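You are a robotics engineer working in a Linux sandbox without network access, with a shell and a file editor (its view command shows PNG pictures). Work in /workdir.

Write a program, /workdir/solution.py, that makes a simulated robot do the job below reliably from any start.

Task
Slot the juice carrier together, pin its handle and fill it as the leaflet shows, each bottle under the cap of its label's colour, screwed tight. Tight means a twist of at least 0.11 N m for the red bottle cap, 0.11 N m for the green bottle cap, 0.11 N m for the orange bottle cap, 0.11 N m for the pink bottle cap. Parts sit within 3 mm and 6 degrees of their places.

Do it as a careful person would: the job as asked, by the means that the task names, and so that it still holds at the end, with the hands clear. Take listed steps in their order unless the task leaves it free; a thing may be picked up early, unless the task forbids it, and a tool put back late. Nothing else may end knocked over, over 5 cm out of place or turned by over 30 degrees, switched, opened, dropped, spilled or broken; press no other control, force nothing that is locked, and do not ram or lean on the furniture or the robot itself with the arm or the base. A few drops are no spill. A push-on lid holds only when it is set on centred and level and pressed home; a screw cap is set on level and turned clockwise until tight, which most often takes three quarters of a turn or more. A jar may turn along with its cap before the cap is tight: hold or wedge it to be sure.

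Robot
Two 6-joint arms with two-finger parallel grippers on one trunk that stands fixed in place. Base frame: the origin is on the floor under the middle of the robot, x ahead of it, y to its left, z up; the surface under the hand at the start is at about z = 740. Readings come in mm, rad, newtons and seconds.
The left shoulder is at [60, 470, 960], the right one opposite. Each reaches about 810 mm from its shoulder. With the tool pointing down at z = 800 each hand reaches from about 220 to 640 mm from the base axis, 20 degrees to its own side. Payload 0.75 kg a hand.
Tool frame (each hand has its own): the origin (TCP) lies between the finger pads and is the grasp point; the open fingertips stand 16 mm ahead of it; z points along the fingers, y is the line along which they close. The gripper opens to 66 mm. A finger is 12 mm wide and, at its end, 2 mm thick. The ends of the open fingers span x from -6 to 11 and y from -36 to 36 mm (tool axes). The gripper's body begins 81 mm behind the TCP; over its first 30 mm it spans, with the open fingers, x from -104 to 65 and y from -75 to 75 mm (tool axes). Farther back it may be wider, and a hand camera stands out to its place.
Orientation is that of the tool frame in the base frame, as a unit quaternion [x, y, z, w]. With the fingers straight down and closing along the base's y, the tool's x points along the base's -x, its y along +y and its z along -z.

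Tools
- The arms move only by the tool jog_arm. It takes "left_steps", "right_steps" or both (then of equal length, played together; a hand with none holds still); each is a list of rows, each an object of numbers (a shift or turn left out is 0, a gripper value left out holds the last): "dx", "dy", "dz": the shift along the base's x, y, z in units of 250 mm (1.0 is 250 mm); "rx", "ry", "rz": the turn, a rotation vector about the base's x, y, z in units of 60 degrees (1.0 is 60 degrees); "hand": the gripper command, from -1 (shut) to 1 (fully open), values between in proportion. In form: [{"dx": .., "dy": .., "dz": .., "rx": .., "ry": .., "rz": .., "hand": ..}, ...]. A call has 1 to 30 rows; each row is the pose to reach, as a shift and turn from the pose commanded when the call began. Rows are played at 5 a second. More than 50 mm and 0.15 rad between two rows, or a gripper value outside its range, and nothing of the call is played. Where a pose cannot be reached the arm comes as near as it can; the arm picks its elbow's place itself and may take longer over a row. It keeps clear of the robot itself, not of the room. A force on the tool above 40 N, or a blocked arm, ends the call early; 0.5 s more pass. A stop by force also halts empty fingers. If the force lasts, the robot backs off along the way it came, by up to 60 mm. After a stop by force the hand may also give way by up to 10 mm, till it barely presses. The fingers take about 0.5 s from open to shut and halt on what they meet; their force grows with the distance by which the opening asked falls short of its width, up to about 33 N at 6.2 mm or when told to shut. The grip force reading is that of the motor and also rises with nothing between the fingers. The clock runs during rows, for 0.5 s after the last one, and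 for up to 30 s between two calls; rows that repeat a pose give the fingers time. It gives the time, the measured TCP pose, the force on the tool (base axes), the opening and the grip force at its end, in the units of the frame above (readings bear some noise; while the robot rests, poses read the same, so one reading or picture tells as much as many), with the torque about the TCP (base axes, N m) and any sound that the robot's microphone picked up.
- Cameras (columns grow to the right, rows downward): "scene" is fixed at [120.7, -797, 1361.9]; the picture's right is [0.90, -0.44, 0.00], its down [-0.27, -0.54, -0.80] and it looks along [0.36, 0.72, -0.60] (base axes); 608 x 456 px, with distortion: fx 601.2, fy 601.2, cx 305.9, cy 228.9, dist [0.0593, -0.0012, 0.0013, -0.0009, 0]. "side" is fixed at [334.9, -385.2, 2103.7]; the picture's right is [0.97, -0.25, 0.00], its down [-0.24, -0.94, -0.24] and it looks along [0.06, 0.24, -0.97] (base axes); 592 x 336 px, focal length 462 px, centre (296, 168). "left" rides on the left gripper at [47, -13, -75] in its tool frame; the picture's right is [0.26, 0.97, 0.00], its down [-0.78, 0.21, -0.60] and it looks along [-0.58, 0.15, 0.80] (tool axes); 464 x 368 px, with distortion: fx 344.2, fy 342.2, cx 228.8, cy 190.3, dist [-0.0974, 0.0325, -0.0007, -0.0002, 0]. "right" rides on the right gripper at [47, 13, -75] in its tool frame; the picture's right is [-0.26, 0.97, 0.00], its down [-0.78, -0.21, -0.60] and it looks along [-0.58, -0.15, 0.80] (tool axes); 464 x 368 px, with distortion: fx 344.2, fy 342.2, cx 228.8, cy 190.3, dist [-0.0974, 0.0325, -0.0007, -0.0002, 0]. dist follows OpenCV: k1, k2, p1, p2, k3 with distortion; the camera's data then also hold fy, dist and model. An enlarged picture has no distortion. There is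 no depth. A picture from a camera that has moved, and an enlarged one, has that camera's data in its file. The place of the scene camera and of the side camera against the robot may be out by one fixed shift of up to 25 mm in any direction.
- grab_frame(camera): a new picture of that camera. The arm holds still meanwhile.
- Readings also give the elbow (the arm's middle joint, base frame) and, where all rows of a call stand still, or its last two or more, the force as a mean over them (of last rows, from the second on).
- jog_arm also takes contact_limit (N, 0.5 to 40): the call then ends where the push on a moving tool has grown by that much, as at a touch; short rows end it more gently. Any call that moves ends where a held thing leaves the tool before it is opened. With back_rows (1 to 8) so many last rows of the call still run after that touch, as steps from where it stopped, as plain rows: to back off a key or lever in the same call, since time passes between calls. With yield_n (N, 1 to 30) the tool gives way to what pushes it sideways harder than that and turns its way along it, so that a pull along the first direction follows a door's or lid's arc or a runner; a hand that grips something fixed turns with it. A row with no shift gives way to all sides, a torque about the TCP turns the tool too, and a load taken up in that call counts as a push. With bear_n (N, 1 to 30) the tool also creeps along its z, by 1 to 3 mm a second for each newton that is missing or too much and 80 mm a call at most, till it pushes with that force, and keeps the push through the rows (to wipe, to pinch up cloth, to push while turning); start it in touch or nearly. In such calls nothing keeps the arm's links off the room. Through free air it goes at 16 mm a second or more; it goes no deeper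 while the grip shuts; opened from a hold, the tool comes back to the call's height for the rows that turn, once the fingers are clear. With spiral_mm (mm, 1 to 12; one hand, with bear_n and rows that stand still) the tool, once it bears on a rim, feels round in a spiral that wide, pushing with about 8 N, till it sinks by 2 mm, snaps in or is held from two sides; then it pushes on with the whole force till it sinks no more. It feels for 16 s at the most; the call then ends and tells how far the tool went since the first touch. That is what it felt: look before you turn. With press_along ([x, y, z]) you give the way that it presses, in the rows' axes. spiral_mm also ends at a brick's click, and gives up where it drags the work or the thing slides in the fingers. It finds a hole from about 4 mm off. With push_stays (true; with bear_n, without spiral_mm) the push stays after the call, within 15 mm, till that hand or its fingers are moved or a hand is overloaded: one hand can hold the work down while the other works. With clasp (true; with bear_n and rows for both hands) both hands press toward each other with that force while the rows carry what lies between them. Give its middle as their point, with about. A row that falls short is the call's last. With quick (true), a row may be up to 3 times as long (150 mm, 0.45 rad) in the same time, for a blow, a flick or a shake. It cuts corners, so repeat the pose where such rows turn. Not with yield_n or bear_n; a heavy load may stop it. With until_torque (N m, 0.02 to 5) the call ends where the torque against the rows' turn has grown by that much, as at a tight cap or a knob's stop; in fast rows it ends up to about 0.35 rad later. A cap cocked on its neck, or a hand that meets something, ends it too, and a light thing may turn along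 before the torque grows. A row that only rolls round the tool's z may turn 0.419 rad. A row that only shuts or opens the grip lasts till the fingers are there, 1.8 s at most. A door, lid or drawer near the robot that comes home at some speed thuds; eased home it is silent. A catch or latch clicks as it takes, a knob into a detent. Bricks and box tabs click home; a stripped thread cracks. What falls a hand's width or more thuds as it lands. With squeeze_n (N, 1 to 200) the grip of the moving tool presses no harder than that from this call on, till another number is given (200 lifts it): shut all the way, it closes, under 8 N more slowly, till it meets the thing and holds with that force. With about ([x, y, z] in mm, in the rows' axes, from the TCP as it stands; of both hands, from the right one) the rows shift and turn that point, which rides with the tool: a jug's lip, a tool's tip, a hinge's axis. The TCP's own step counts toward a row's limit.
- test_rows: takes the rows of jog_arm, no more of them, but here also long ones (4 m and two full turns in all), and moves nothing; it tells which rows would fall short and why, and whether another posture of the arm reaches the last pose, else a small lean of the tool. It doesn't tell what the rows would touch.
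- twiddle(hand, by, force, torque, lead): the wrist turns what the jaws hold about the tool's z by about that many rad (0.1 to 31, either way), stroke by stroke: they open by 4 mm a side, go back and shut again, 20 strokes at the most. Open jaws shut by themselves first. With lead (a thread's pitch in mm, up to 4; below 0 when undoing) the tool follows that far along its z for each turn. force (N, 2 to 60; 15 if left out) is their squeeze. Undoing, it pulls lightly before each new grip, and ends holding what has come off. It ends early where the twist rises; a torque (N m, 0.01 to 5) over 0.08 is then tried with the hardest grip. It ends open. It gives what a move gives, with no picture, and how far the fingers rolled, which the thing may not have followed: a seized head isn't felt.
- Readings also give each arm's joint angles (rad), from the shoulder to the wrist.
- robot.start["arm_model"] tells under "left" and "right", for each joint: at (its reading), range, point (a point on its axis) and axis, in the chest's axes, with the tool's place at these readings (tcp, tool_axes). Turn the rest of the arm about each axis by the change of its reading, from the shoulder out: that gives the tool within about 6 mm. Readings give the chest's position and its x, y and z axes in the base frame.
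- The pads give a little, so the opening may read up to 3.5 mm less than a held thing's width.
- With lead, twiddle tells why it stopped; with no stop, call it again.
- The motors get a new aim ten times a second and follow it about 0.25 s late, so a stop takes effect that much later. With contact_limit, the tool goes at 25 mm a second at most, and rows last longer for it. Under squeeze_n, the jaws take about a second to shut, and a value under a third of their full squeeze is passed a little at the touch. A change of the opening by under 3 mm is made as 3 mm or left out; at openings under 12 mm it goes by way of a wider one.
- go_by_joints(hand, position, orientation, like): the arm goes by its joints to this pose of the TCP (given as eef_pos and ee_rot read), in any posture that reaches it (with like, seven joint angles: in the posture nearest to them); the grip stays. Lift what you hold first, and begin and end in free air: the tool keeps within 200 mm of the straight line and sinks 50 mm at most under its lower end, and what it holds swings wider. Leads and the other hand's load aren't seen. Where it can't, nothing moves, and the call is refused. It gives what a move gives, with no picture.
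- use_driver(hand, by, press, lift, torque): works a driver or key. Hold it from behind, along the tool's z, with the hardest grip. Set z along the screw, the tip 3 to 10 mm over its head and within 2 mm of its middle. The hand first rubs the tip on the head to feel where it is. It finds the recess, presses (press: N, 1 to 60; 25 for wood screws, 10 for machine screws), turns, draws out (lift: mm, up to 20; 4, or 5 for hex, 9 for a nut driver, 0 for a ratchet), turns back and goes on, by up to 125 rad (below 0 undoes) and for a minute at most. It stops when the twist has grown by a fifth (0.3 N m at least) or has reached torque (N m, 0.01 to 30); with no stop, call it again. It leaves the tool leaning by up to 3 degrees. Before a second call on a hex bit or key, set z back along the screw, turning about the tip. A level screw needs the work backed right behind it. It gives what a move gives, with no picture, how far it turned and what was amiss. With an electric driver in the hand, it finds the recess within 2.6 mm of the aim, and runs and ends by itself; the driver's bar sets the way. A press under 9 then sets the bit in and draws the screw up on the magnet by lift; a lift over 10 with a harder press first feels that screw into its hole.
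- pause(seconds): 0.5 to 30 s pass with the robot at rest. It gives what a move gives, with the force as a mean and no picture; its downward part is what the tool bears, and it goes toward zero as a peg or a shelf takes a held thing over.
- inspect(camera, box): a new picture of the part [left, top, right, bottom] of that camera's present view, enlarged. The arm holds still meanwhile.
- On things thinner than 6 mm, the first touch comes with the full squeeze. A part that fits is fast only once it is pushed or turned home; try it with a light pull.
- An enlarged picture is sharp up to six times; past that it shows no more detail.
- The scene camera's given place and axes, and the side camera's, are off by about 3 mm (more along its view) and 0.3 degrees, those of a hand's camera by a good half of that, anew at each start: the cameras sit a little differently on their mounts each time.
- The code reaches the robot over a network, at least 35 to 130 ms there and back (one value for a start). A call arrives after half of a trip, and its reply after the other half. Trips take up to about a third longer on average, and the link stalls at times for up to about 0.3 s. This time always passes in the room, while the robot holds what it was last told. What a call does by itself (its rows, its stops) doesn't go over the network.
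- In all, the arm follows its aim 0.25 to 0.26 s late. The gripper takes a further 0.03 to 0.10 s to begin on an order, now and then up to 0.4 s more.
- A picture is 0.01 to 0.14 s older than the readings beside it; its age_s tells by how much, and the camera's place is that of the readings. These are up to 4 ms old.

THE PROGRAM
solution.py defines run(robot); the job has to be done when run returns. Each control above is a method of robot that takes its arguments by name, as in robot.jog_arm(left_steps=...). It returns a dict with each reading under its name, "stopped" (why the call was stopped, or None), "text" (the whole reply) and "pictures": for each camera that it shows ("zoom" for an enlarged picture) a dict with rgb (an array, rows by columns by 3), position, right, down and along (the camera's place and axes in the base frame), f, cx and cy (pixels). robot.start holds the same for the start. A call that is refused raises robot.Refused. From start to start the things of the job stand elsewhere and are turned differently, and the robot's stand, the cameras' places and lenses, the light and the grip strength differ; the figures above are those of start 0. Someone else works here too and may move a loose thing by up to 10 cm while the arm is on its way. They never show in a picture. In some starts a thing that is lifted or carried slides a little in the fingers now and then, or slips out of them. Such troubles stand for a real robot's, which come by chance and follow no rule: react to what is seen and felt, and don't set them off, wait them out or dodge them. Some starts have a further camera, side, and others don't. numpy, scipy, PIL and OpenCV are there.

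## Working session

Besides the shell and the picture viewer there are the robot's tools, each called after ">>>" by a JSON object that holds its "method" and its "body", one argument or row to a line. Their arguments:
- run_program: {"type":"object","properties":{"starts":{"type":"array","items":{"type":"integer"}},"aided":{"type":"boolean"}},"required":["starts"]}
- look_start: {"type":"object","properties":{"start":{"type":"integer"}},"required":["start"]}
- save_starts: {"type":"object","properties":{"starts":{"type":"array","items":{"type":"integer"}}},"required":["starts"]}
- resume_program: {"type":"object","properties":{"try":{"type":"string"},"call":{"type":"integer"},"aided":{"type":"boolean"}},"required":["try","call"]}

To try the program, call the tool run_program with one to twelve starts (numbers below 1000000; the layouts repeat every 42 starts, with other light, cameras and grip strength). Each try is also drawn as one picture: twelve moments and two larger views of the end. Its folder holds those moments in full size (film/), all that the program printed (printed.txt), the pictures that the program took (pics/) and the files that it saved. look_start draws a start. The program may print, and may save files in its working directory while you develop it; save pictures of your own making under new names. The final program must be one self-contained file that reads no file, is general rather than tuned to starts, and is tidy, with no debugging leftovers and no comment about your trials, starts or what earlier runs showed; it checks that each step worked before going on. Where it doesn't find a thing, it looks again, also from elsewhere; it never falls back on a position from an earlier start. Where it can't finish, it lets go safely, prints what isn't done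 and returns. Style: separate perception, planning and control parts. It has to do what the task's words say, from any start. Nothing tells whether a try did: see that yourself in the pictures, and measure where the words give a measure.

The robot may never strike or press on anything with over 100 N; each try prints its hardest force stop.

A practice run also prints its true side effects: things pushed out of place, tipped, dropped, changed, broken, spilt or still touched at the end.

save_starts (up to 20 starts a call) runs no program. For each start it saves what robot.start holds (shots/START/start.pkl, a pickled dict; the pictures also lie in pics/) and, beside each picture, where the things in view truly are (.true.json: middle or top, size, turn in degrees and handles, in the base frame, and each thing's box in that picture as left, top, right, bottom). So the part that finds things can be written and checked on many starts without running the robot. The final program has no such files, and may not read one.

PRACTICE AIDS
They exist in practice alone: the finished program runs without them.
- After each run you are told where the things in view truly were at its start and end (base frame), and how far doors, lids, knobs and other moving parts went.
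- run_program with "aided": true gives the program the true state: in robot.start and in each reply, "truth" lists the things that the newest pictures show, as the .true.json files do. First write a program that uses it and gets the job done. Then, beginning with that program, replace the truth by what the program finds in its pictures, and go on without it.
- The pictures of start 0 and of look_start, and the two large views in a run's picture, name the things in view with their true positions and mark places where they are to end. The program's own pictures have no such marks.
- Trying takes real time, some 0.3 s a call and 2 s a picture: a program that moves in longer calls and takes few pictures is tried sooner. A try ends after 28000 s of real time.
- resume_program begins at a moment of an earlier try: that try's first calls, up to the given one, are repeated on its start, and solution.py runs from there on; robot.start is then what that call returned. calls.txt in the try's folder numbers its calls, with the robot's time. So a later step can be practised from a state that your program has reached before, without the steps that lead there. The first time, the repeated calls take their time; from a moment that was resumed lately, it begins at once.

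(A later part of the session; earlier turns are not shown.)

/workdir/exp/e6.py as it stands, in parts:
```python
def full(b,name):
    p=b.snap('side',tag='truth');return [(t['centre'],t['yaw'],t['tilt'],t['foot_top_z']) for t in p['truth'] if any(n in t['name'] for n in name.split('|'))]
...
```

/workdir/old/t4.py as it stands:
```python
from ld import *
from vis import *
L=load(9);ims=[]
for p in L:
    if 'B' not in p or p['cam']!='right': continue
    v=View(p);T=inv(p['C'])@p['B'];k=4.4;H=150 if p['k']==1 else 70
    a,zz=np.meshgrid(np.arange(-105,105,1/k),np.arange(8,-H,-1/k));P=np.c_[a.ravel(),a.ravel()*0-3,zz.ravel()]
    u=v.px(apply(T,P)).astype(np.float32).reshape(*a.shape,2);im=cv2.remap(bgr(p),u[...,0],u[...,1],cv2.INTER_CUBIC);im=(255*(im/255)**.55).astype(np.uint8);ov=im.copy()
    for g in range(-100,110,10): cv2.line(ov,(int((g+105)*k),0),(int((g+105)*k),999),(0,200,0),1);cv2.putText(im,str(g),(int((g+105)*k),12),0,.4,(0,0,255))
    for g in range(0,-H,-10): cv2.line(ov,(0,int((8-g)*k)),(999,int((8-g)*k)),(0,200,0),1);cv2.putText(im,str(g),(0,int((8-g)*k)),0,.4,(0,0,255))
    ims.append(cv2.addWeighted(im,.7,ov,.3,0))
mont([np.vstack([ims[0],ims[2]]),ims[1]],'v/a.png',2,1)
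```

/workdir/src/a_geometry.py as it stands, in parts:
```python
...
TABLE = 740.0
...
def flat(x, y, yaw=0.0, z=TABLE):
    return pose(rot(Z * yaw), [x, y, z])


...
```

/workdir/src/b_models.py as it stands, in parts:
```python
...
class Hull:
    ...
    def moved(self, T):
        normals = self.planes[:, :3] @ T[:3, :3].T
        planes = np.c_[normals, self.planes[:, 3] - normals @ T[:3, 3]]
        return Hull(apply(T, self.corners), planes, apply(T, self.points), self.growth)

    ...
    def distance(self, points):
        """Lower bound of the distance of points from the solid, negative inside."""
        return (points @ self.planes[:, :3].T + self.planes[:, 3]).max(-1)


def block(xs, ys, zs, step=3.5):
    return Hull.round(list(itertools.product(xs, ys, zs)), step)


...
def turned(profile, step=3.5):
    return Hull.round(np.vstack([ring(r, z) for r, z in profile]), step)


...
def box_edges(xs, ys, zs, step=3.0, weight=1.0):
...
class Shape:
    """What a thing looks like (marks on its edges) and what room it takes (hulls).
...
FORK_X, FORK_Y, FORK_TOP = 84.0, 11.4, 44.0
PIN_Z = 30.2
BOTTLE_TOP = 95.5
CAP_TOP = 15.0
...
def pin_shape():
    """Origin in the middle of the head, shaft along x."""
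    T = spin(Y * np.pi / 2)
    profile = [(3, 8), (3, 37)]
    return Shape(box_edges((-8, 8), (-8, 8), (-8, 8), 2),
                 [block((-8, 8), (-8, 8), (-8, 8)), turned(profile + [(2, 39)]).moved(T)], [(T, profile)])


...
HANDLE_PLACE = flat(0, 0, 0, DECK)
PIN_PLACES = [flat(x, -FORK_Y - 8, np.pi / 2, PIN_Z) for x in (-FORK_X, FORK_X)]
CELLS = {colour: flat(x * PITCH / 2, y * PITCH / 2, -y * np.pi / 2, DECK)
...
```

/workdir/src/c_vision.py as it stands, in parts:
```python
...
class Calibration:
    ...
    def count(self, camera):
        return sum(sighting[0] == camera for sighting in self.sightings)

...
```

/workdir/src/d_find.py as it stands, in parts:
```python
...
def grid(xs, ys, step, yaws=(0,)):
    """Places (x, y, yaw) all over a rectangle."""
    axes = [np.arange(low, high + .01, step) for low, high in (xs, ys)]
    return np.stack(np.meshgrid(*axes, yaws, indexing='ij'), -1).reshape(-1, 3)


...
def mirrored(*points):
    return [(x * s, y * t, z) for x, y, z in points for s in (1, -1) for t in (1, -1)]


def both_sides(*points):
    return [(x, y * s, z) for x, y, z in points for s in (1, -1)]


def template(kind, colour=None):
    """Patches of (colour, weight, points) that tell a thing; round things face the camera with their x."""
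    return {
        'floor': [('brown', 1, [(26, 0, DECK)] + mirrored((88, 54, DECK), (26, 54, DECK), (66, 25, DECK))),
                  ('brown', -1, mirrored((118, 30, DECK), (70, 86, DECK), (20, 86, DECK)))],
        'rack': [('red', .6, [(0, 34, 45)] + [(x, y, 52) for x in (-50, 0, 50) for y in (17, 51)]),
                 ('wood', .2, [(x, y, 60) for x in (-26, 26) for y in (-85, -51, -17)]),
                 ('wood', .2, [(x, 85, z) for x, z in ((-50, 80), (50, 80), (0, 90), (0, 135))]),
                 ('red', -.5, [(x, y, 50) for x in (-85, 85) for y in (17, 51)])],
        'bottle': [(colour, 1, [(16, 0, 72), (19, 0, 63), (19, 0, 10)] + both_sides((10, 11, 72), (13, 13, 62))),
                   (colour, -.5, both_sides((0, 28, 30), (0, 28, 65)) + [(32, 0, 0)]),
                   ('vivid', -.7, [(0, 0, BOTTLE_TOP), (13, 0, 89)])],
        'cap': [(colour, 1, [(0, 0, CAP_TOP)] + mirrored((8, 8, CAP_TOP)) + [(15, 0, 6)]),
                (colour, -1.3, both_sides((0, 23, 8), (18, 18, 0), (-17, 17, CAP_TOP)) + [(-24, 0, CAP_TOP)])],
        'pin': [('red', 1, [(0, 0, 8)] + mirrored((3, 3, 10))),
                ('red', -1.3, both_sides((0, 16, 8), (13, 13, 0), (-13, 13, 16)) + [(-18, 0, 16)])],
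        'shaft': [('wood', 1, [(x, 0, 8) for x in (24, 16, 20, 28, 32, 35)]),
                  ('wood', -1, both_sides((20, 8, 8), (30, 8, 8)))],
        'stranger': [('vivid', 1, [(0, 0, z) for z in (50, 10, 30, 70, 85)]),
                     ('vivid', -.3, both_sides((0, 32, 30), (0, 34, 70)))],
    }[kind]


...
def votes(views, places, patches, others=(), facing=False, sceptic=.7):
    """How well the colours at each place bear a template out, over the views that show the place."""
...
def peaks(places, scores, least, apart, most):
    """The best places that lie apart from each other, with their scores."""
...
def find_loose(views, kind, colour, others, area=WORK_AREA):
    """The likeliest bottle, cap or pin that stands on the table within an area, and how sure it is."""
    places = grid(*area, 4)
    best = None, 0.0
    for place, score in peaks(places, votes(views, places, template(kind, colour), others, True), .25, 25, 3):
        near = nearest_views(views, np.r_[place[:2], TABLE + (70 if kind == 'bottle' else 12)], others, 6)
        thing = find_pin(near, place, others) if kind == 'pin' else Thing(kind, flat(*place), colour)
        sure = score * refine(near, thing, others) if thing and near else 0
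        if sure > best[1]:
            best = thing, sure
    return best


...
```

```bash
cd /workdir; grep -n -A60 "== step 8" runs/014_start0/printed.txt | cut -c1-220 | head -90
```

```text
166:== step 8 pin 1 call 345 t 442.0 real 349
167-plan pin (left 2.45 10.00 32 0 [])
168-#29 c351 sight pin left+scene+side m0.81/194 [-0.4 -0.7 -0.4 | 0.1 -0.0 -0.8] sd [0.4 0.1 0.8] colour 1.00
169-close_in miss [0.7 -0.1 0.0 | 0.1 -0.2 -0.1]
170-width 14.80
171-#30 c366 load pin left+scene+side m0.92/86 [-0.8 -0.1 1.6 | -0.1 0.7 -0.5] sd [0.3 0.3 0.3] m0.97/1504 [0.5 0.3 0.5 | 0.1 0.2 0.1] sd [0.1 0.2 0.2]
172-#31 c370 load pin left+scene+side m0.88/78 [-0.1 -0.1 0.3 | -0.0 -0.5 -0.0] sd [0.3 0.3 0.3] m0.96/1522 [-0.0 -0.3 0.5 | 0.1 0.2 0.0] sd [0.1 0.1 0.2]
173-   adv 32.14 32.55 [0.0 -0.4 0.2 | -0.1 0.1 0.3] [3.0, -11.8, -5.9]
174-   adv 29.14 28.65 [-0.0 0.3 -0.2 | -0.2 0.1 0.2] [3.5, -12.4, -5.9]
175-   adv 26.14 26.46 [-0.1 0.2 -0.4 | 0.2 0.1 -0.2] [5.2, -13.1, -6.6]
176-   adv 23.14 22.54 [-0.2 0.4 -0.8 | 0.1 0.1 -0.3] [0.5, -2.9, -6.0]
177-   adv 18.14 19.41 [-0.1 -0.5 -0.4 | 0.2 0.1 -0.4] [-3.3, 9.5, 3.8]
178-   adv 13.14 13.76 [-0.1 -0.1 -0.7 | 0.1 -0.0 -0.2] [-4.1, 9.5, 2.6]
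179-   adv 8.14 10.17 [-0.1 -0.2 -0.4 | 0.2 0.1 -0.2] [-1.8, 1.1, 3.1]
180-   adv 3.14 3.50 [-0.1 0.1 -0.5 | 0.2 0.0 -0.2] [-3.7, 9.5, 4.0]
181-   adv 0 1.08 [-0.1 0.2 -0.5 | 0.2 0.1 -0.0] [-4.9, 10.0, 3.1]
182-   press 5.25 5.40 [5.2 1.5 0.1] [-4.1, 8.2, 1.5]
183-   press 10.50 8.61 [ 8.1  2.9 -0.2] [-5.1, 7.4, 1.1]
184-   press 15 17.14 [15.9  6.6  0. ] [-3.5, 3.9, -0.5]
185-#32 c390 seat pin left+side m0.69/65 [-1.4 -0.2 0.2 | -2.9 0.2 -0.7] sd [0.6 0.2 1.2] m0.62/853 [1.7 2.0 -0.5 | -0.2 -1.0 0.2] sd [0.1 0.2 0.3]
186-SEATED pin [-3.2 1.0 2.0 | -1.9 -0.0 -0.9]
187-== step 9 pin 2 call 390 t 504.0 real 405
188-plan pin (right 8.04 10.00 22 0 [red bottle])
189-plan red bottle (right 0.70 0.00 42 0 [])
190-#33 c395 sight red bottle right+scene m0.87/242 [0.2 0.1 0.2 | -0.1 -0.0 0.0] sd [0.2 0.2 0.8] colour 0.78
191-close_in miss [-0.6 0.0 -1.9 | 0.0 -0.3 0.3]
192-width 23.20
193-#34 c409 load red bottle right+scene m0.77/206 [-1.3 0.1 0.2 | -0.3 0.2 -0.0] sd [0.2 0.1 0.7]
194-   adv 3.76 2.13 [0.3 1.1 0.0 | -0.2 -0.1 -0.2] [2.2, 2.2, 2.6]
195-   adv 0.76 1.97 [-0.2 1.1 0.0 | -0.2 -0.3 -0.2] [1.8, 1.6, 2.9]
196-   adv 0 1.15 [-0.2 0.9 0.0 | -0.2 -0.3 -0.1] [0.0, -0.1, 6.9]
197-   press 1.05 -0.02 [0.2 0.1 0. ] [-6.0, -2.0, 8.0]
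198-   press 2.10 -0.03 [0.3 0.  0. ] [-2.6, -0.4, 9.9]
199-   press 3 0.02 [ 0.4 -0.  -0. ] [-1.9, 0.4, 11.0]
200-plan pin (right 4.11 10.00 22 0 [])
201-#35 c425 sight pin right+scene m0.86/173 [2.5 0.5 -0.5 | -0.1 0.1 0.3] sd [0.5 0.1 0.8] colour 1.00
202-close_in miss [1.5 -2.1 -3.7 | 0.6 0.5 -0.1]
203-width 14.80
204-#36 c439 load pin right m0.98/47 [-1.7 0.1 -0.5 | 0.1 0.4 -0.2] sd [0.6 0.2 0.8] m0.77/197 [2.1 -1.1 2.1 | -0.2 -0.1 -0.2] sd [0.1 0.2 0.3]
205-#37 c442 load pin right+side m0.98/48 [-0.5 0.0 0.4 | 0.1 1.0 -0.1] sd [0.6 0.2 0.8] m0.70/704 [0.7 0.5 -0.3 | 0.0 0.4 -1.0] sd [0.1 0.2 0.3]
206-   adv 32.74 33.22 [0.1 -1.3 0.3 | 0.3 0.0 -0.1] [-5.8, -3.9, 2.8]
207-   adv 29.74 30.40 [0.0 -0.3 0.1 | 0.3 -0.1 0.1] [-7.2, -4.3, 2.3]
208-   adv 26.74 28.04 [0.0 0.9 0.1 | 0.2 -0.0 -0.1] [-7.9, -3.2, 3.5]
209-   adv 23.74 25.28 [0.2 0.5 0.9 | 0.2 0.0 -0.0] [-6.7, -3.4, 2.1]
210-   adv 18.74 19.78 [0.0 1.6 0.2 | 0.2 -0.1 -0.0] [-7.1, -4.0, 1.9]
211-   adv 13.74 15.19 [0.0 1.2 0.3 | 0.2 -0.1 -0.0] [-7.0, -4.4, 2.8]
212-   adv 8.74 10.74 [0.2 0.6 0.8 | 0.2 0.1 0.2] [-8.1, -6.4, 2.1]
213-   adv 3.74 5.94 [0.1 0.4 0.7 | 0.2 0.1 0.0] [-7.9, -4.3, 2.2]
214-   adv 0 1.79 [0.2 0.3 0.9 | 0.2 0.0 0.1] [-7.2, -5.3, 3.1]
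215-   press 5.25 6.56 [6.2 2.1 3. ] [-5.8, -3.6, 1.8]
216-   press 10.50 12.10 [11.4  4.   5.2] [-6.9, -4.1, -2.0]
217-   press 15 18.12 [17.2  5.8  7.5] [-4.4, -1.9, -2.1]
218-#38 c462 seat pin right+scene m0.77/126 [-3.2 -0.7 3.0 | 1.3 -2.8 3.8] sd [0.2 0.1 0.4] m0.75/498 [1.0 -0.3 2.4 | 0.9 -0.5 -0.2] sd [0.1 0.2 0.3]
219-SEATED pin [-2.1 -0.0 0.2 | 1.8 -2.0 4.0]
220-== end call 462 t 606.3 real 483
```

```bash
cd /workdir; python - <<'E'
import cv2,numpy as np
d='runs/014_start0/'
a=cv2.imread(d+'d029.jpg')[:,:640];b=cv2.imread(d+'d035.jpg')[:,:640];c=cv2.imread(d+'d035.jpg')[:,640:1280];e=cv2.imread(d+'d029.jpg')[:,1280:1920]
cv2.imwrite('v/a.png',np.vstack([np.hstack([a,b]),np.hstack([c,e])]))
E
```

```text
(no output)
```

View /workdir/v/a.png

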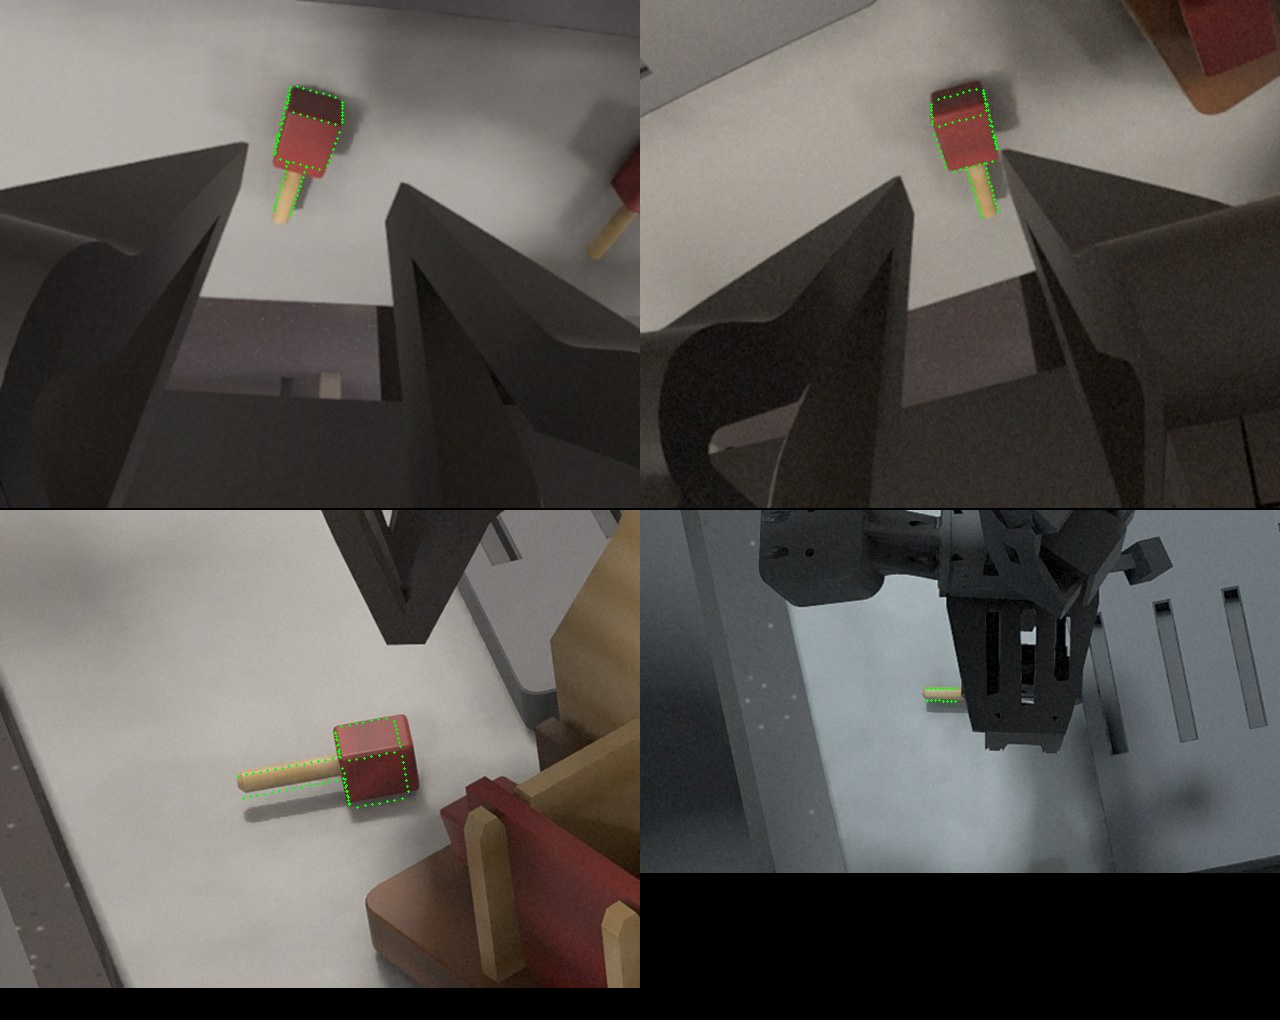

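```bash
cd /workdir; cat t4.py t5.py; python - <<'E'
import re
def sub(f,a,b,n=1):
    s=open(f).read();assert s.count(a)>=1,(f,a);open(f,'w').write(s.replace(a,b) if n==0 else s.replace(a,b,n))
f='src/b_models.py'
sub(f,"""    profile = [(3, 8), (3, 37)]
    return Shape(box_edges((-8, 8), (-8, 8), (-8, 8), 2),
                 [block((-8, 8), (-8, 8), (-8, 8)), turned(profile + [(2, 39)]).moved(T)], [(T, profile)])""",
"""    head, profile = [(-PIN_HEAD / 2, PIN_HEAD / 2), (-8, 8), (-8, 8)], [(3, PIN_HEAD / 2), (3, 35.5)]
    return Shape(box_edges(*head, 2), [block(*head), turned(profile + [(2, 37)]).moved(T)], [(T, profile)])""")
sub(f,"PIN_Z = 30.2\n","PIN_Z, PIN_HEAD, PIN_SHAFT = 30.2, 20.0, 27.0\n")
sub(f,"flat(x, -FORK_Y - 8, np.pi / 2, PIN_Z)","flat(x, -FORK_Y - PIN_HEAD / 2, np.pi / 2, PIN_Z)")
f='src/d_find.py'
sub(f,"""        'pin': [('red', 1, [(0, 0, 8)] + mirrored((3, 3, 10))),
                ('red', -1.3, both_sides((0, 16, 8), (13, 13, 0), (-13, 13, 16)) + [(-18, 0, 16)])],""",
"""        'pin': [('red', 1, [(0, 0, 8)] + mirrored((3, 3, 10))),
                ('red', -1.3, both_sides((0, 18, 8), (14, 14, 0), (-14, 14, 16)) + [(-20, 0, 16)])],""")
sub(f,"""    places = grid(*area, 4)
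    best = None, 0.0
    for place, score in peaks(places, votes(views, places, template(kind, colour), others, True), .25, 25, 3):
""","""    places = grid(*area, 4)
    scores = votes(views, places, template(kind, colour), others, True)
    likely = np.flatnonzero(scores > .25)
    for hull in others:
        scores[likely[hull.distance(np.c_[places[likely, :2], np.full(len(likely), TABLE + 8)]) < 7]] = 0
    best = None, 0.0
    for place, score in peaks(places, scores, .25, 25, 3):
""")
E
time python t4.py 2>&1 | tail -40
```

```text
from dbg import *
from d_find import *
import time
ims=[]
for s in (map(int,sys.argv[1:]) if sys.argv[1:] else S12):
    V,tr,cal=scene12(s);t0=time.time();F=flat(*cal.places[0])
    things=[Thing('floor',F)];R=find_rack(V,solids(things));things+=R;b=[t for t in tr if 'handle' in t['name']][0];print(s,'rack %.1f'%gap(b['T'],R[-1].T),end=' ')
    L=find_leaflet([v for v in V if v.p['tag']!='calib'],solids(things));print('leaf',L.T[:2,3],'%.2f'%refine(V,L,solids(things)),end=' ');things.append(L)
    for kind,cols in (('bottle',['green','orange','pink','red']),('cap',['green','orange','pink','red']),('pin',[None]*2)):
        for c in cols:
            t,m=find_loose(V,kind,c,solids(things))
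            k=min([o for o in tr if kind in o['name'].split()[-1]],key=lambda o:gap(o['T'],t.T));d=inv(k['T']@shift(0,-15.5*(kind=='pin'),0))@t.T
            print('%.0f:%.0f'%(m*100,np.linalg.norm(d[:2,3]))+('/%.0f'%(yaw_of(d)/DEG) if kind=='pin' else ''),end=' ');things.append(t)
    print('label %.2f'%label_side(V,F,solids(things)),'table',np.array(find_table(V,things)),end=' ');things+=find_strangers(V,things);print(len(things)-19,'%.0fs'%(time.time()-t0))
    im=draw(V[0],[(t.shape,t.T) for t in things],1)
    for t in things[19:]:
        for u in V[0].pixels(t.hulls()[0].points): cv2.circle(im,tuple(u.astype(int)),0,(255,0,255))
    ims.append(im)
    pickle.dump(dict(things=[(t.kind,t.T,t.colour) for t in things],table=find_table(V,[t for t in things if t.kind!='stranger']),errors=cal.errors),open(f'old/world{s}.pkl','wb'))
mont([ims[i] for i in(0,2,6,7,8,10)],'v/a.png',3,1)
from dbg import *
from e_plan import *
import time,copy
def world(s):
    W=pickle.load(open(f'old/world{s}.pkl','rb'));th=[Thing(k,T@spin(Z*np.pi/2*(k=='pin')),c) for k,T,c in W['things']]
    return Scene(th,*W['table']),{h:Chain(h,W['errors'][h]) for h in SIDES}
def desc(p):
    if p is None: return 'NONE'
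    G=p.grip;return f"{p.side[0]}{p.cost:.1f}/t{np.arccos(-G[2,2])/DEG:.0f}"+(f"s{(G@[2,0,8,1])[0]:.0f}o{p.opening}-{p.short}{p.blockers or ''}" if hasattr(p,'short') else f"w{p.sweep/DEG:.0f}" if hasattr(p,'sweep') else f"n{len(p.sites)}{p.blockers}")
if __name__=='__main__':
  for s in (map(int,sys.argv[1:]) if sys.argv[1:] else S12):
    sc,ch=world(s);t0=time.time();B=[t for t in sc.things if t.kind in('cross','side','handle')];PL=CROSS_PLACES+SIDE_PLACES+[HANDLE_PLACE]
    now=[];s2=copy.copy(sc);s2.things=[t for t in sc.things if not t.loose]
    for b,p in zip(B,PL): now.append(board_options(s2,ch,b,p));s2.things.remove(b)
    now+=[pin_options(p) for p in PIN_PLACES];later=[cell_options(ch,p,[t for t in sc.things if t.colour==c]) for c,p in CELLS.items()]
    R=rank_sites(sc,ch,now,later,45);T=sc.carrier.T
    print(s,'from',T[:2,3],round(yaw_of(T)/DEG),'sites',len(R),[len(o) for o in now],'%.1fs'%(time.time()-t0),end=' ')
    if not R: print();continue
    site,c=R[0];d=plan_drag(sc,ch,site,False,45);print('to',site[:2,3],round(yaw_of(site)/DEG),'%.1f'%c,desc(d),'%.1fs'%(time.time()-t0))
    for b in d.blockers if d else []:
        be=plan_parking(sc,ch,b,['right'],[h.moved(T) for T in list(d.sites[::3])+[site] for h in footprint(0)]);p=be and plan_transfer(sc,ch,b,be);print('    park',b,desc(p),p and p.goal[:2,3])
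        if p: b.T=p.goal
    sc.move_carrier(site);out=[]
    for b,pl in list(zip(B,PL))+list(zip([t for t in sc.things if t.kind=='pin'],PIN_PLACES)):
        out.append(desc(plan_transfer(sc,ch,b,berth_for(b.kind,site,pl))));sc.build_in(b,pl)
    print('   ',*out,'%.1fs'%(time.time()-t0))
    R=rank_sites(sc,ch,later,[],25);site2,c=R[0]
    if gap(site2,site)>0: print('    then',site2[:2,3],round(yaw_of(site2)/DEG),'%.1f'%c,desc(plan_drag(sc,ch,site2,True,25)));sc.move_carrier(site2)
    out=[]
    for kind in ROUND:
        for c,pl in CELLS.items():
            b=[t for t in sc.things if t.colour==c and t.kind==kind][0];pl=pl@shift(0,0,CAP_SET*(kind=='cap'));out.append(desc(plan_transfer(sc,ch,b,berth_for(kind,site2,pl))));b.T=site2@pl;b.loose=False
            if kind=='cap': out.append(desc(plan_strokes(sc,ch,[t for t in sc.things if t.colour==c][0],b)))
    print('   ',*out,'%.1fs'%(time.time()-t0))
0 rack 1.2 leaf [644.1 -13.5] 0.87 79:1 71:2 83:1 73:1 87:2 65:1 85:81 81:1 84:2/91 58:5/90 label 0.73 table [203.7 271. ] 4 12s
1 rack 0.5 leaf [698.5  98.7] 0.89 71:3 70:1 45:2 63:1 73:1 73:1 94:172 83:1 82:2/90 78:4/90 label 0.78 table [251.5 418. ] 4 12s
4 rack 1.0 leaf [672.2 153. ] 0.90 72:0 59:1 85:1 70:0 81:2 74:1 69:147 79:2 78:2/89 78:2/90 label 0.83 table [256. 472.] 4 13s
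8 rack 1.4 leaf [671.7  26.4] 0.91 86:1 79:2 82:1 83:2 91:1 70:1 97:187 87:1 94:3/91 92:3/91 label 0.90 table [264.9 318.1] 4 13s
11 rack 2.2 leaf [583.4 152.9] 0.91 78:2 80:1 83:1 73:2 91:2 80:2 91:137 88:2 85:1/90 63:2/89 label 0.77 table [172.6 419.6] 4 13s
14 rack 1.6 leaf [ 760.4 -113. ] 0.92 77:1 65:1 75:1 82:1 81:2 67:1 92:210 82:2 89:3/90 85:2/89 label 0.90 table [308.3 324.3] 4 11s
17 rack 0.7 leaf [ 707.  -142.7] 0.89 86:1 70:0 85:0 71:1 89:1 84:1 94:206 92:2 93:2/91 76:3/89 label 0.79 table [258.1 219. ] 4 11s
21 rack 0.8 leaf [661.1 -45.2] 0.85 82:1 72:1 74:1 67:1 67:1 82:2 92:211 85:1 85:3/90 83:3/92 label 0.79 table [205.9 270.8] 4 13s
24 rack 1.1 leaf [587.2  -1.5] 0.89 82:3 66:2 87:1 79:2 79:2 63:1 91:134 83:2 81:3/90 77:3/90 label 0.86 table [170. 322.] 4 10s
27 rack 0.8 leaf [635.3 101.9] 0.90 73:0 71:2 81:1 63:4 89:0 68:1 89:155 91:1 92:2/90 91:2/90 label 0.75 table [204. 474.] 4 12s
28 rack 0.9 leaf [600.7 147.6] 0.95 76:3 71:1 86:1 73:2 87:1 76:1 70:180 87:1 92:2/89 91:3/91 label 0.80 table [171.8 425.2] 4 13s
31 rack 1.5 leaf [712.3  -1.4] 0.92 79:4 68:1 86:1 69:1 78:0 61:1 93:118 75:1 88:2/90 75:2/87 label 0.86 table [264.1 274.2] 4 14s
real	2m30.152s
user	2m34.954s
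sys	0m0.660s
```

```bash
cd /workdir; grep -n "PIN_HEAD" src/*.py | head; cat > ed.py <<'E'
def sub(f,a,b):
    f='/workdir/src/'+f;s=open(f).read();assert s.count(a)==1,(f,s.count(a),a[:80]);open(f,'w').write(s.replace(a,b))
def cut(f,a,b,new):
    "replace from the start of a up to the start of b (b=None: to the end)"
    f='/workdir/src/'+f;s=open(f).read();assert s.count(a)==1,(f,s.count(a),a[:80]);i=s.index(a);j=len(s) if b is None else s.index(b,i+1);open(f,'w').write(s[:i]+new+s[j:])
E
tail -25 runs/014_start0/calls.txt | cut -c1-200; ls runs; cat out.sh
```

```text
src/b_models.py:130:PIN_Z, PIN_HEAD, PIN_SHAFT = 30.2, 20.0, 27.0
src/b_models.py:204:    head, profile = [(-PIN_HEAD / 2, PIN_HEAD / 2), (-8, 8), (-8, 8)], [(3, PIN_HEAD / 2), (3, 35.5)]
src/b_models.py:248:PIN_PLACES = [flat(x, -FORK_Y - PIN_HEAD / 2, np.pi / 2, PIN_Z) for x in (-FORK_X, FORK_X)]
438 580.7 s jog_arm
439 580.7 s grab_frame
440 581.8 s jog_arm
441 581.8 s grab_frame
442 581.9 s inspect
443 583.2 s jog_arm
444 584.4 s jog_arm
445 585.6 s jog_arm
446 586.7 s jog_arm
447 587.9 s jog_arm
448 589.3 s jog_arm
449 590.6 s jog_arm
450 592.0 s jog_arm
451 593.4 s jog_arm
452 594.5 s jog_arm
453 595.5 s jog_arm
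454 596.5 s jog_arm
455 597.4 s jog_arm
456 598.4 s jog_arm
457 601.1 s jog_arm
458 603.3 s jog_arm
459 604.9 s jog_arm
460 606.3 s jog_arm
461 606.3 s grab_frame
462 606.4 s inspect
003_start0
004_start0
005_start11
006_start11
007_start11
008_start11
009_start11
010_start11
011_start11
012_start0
012_start1
012_start11
012_start14
012_start17
012_start21
012_start24
012_start27
012_start28
012_start31
012_start4
012_start8
013_start0
014_start0
014_start11
015_start0
#!/bin/bash
cat $(ls -d /workdir/runs/*/ | tail -1)printed.txt | cut -c1-${1:-220}
```

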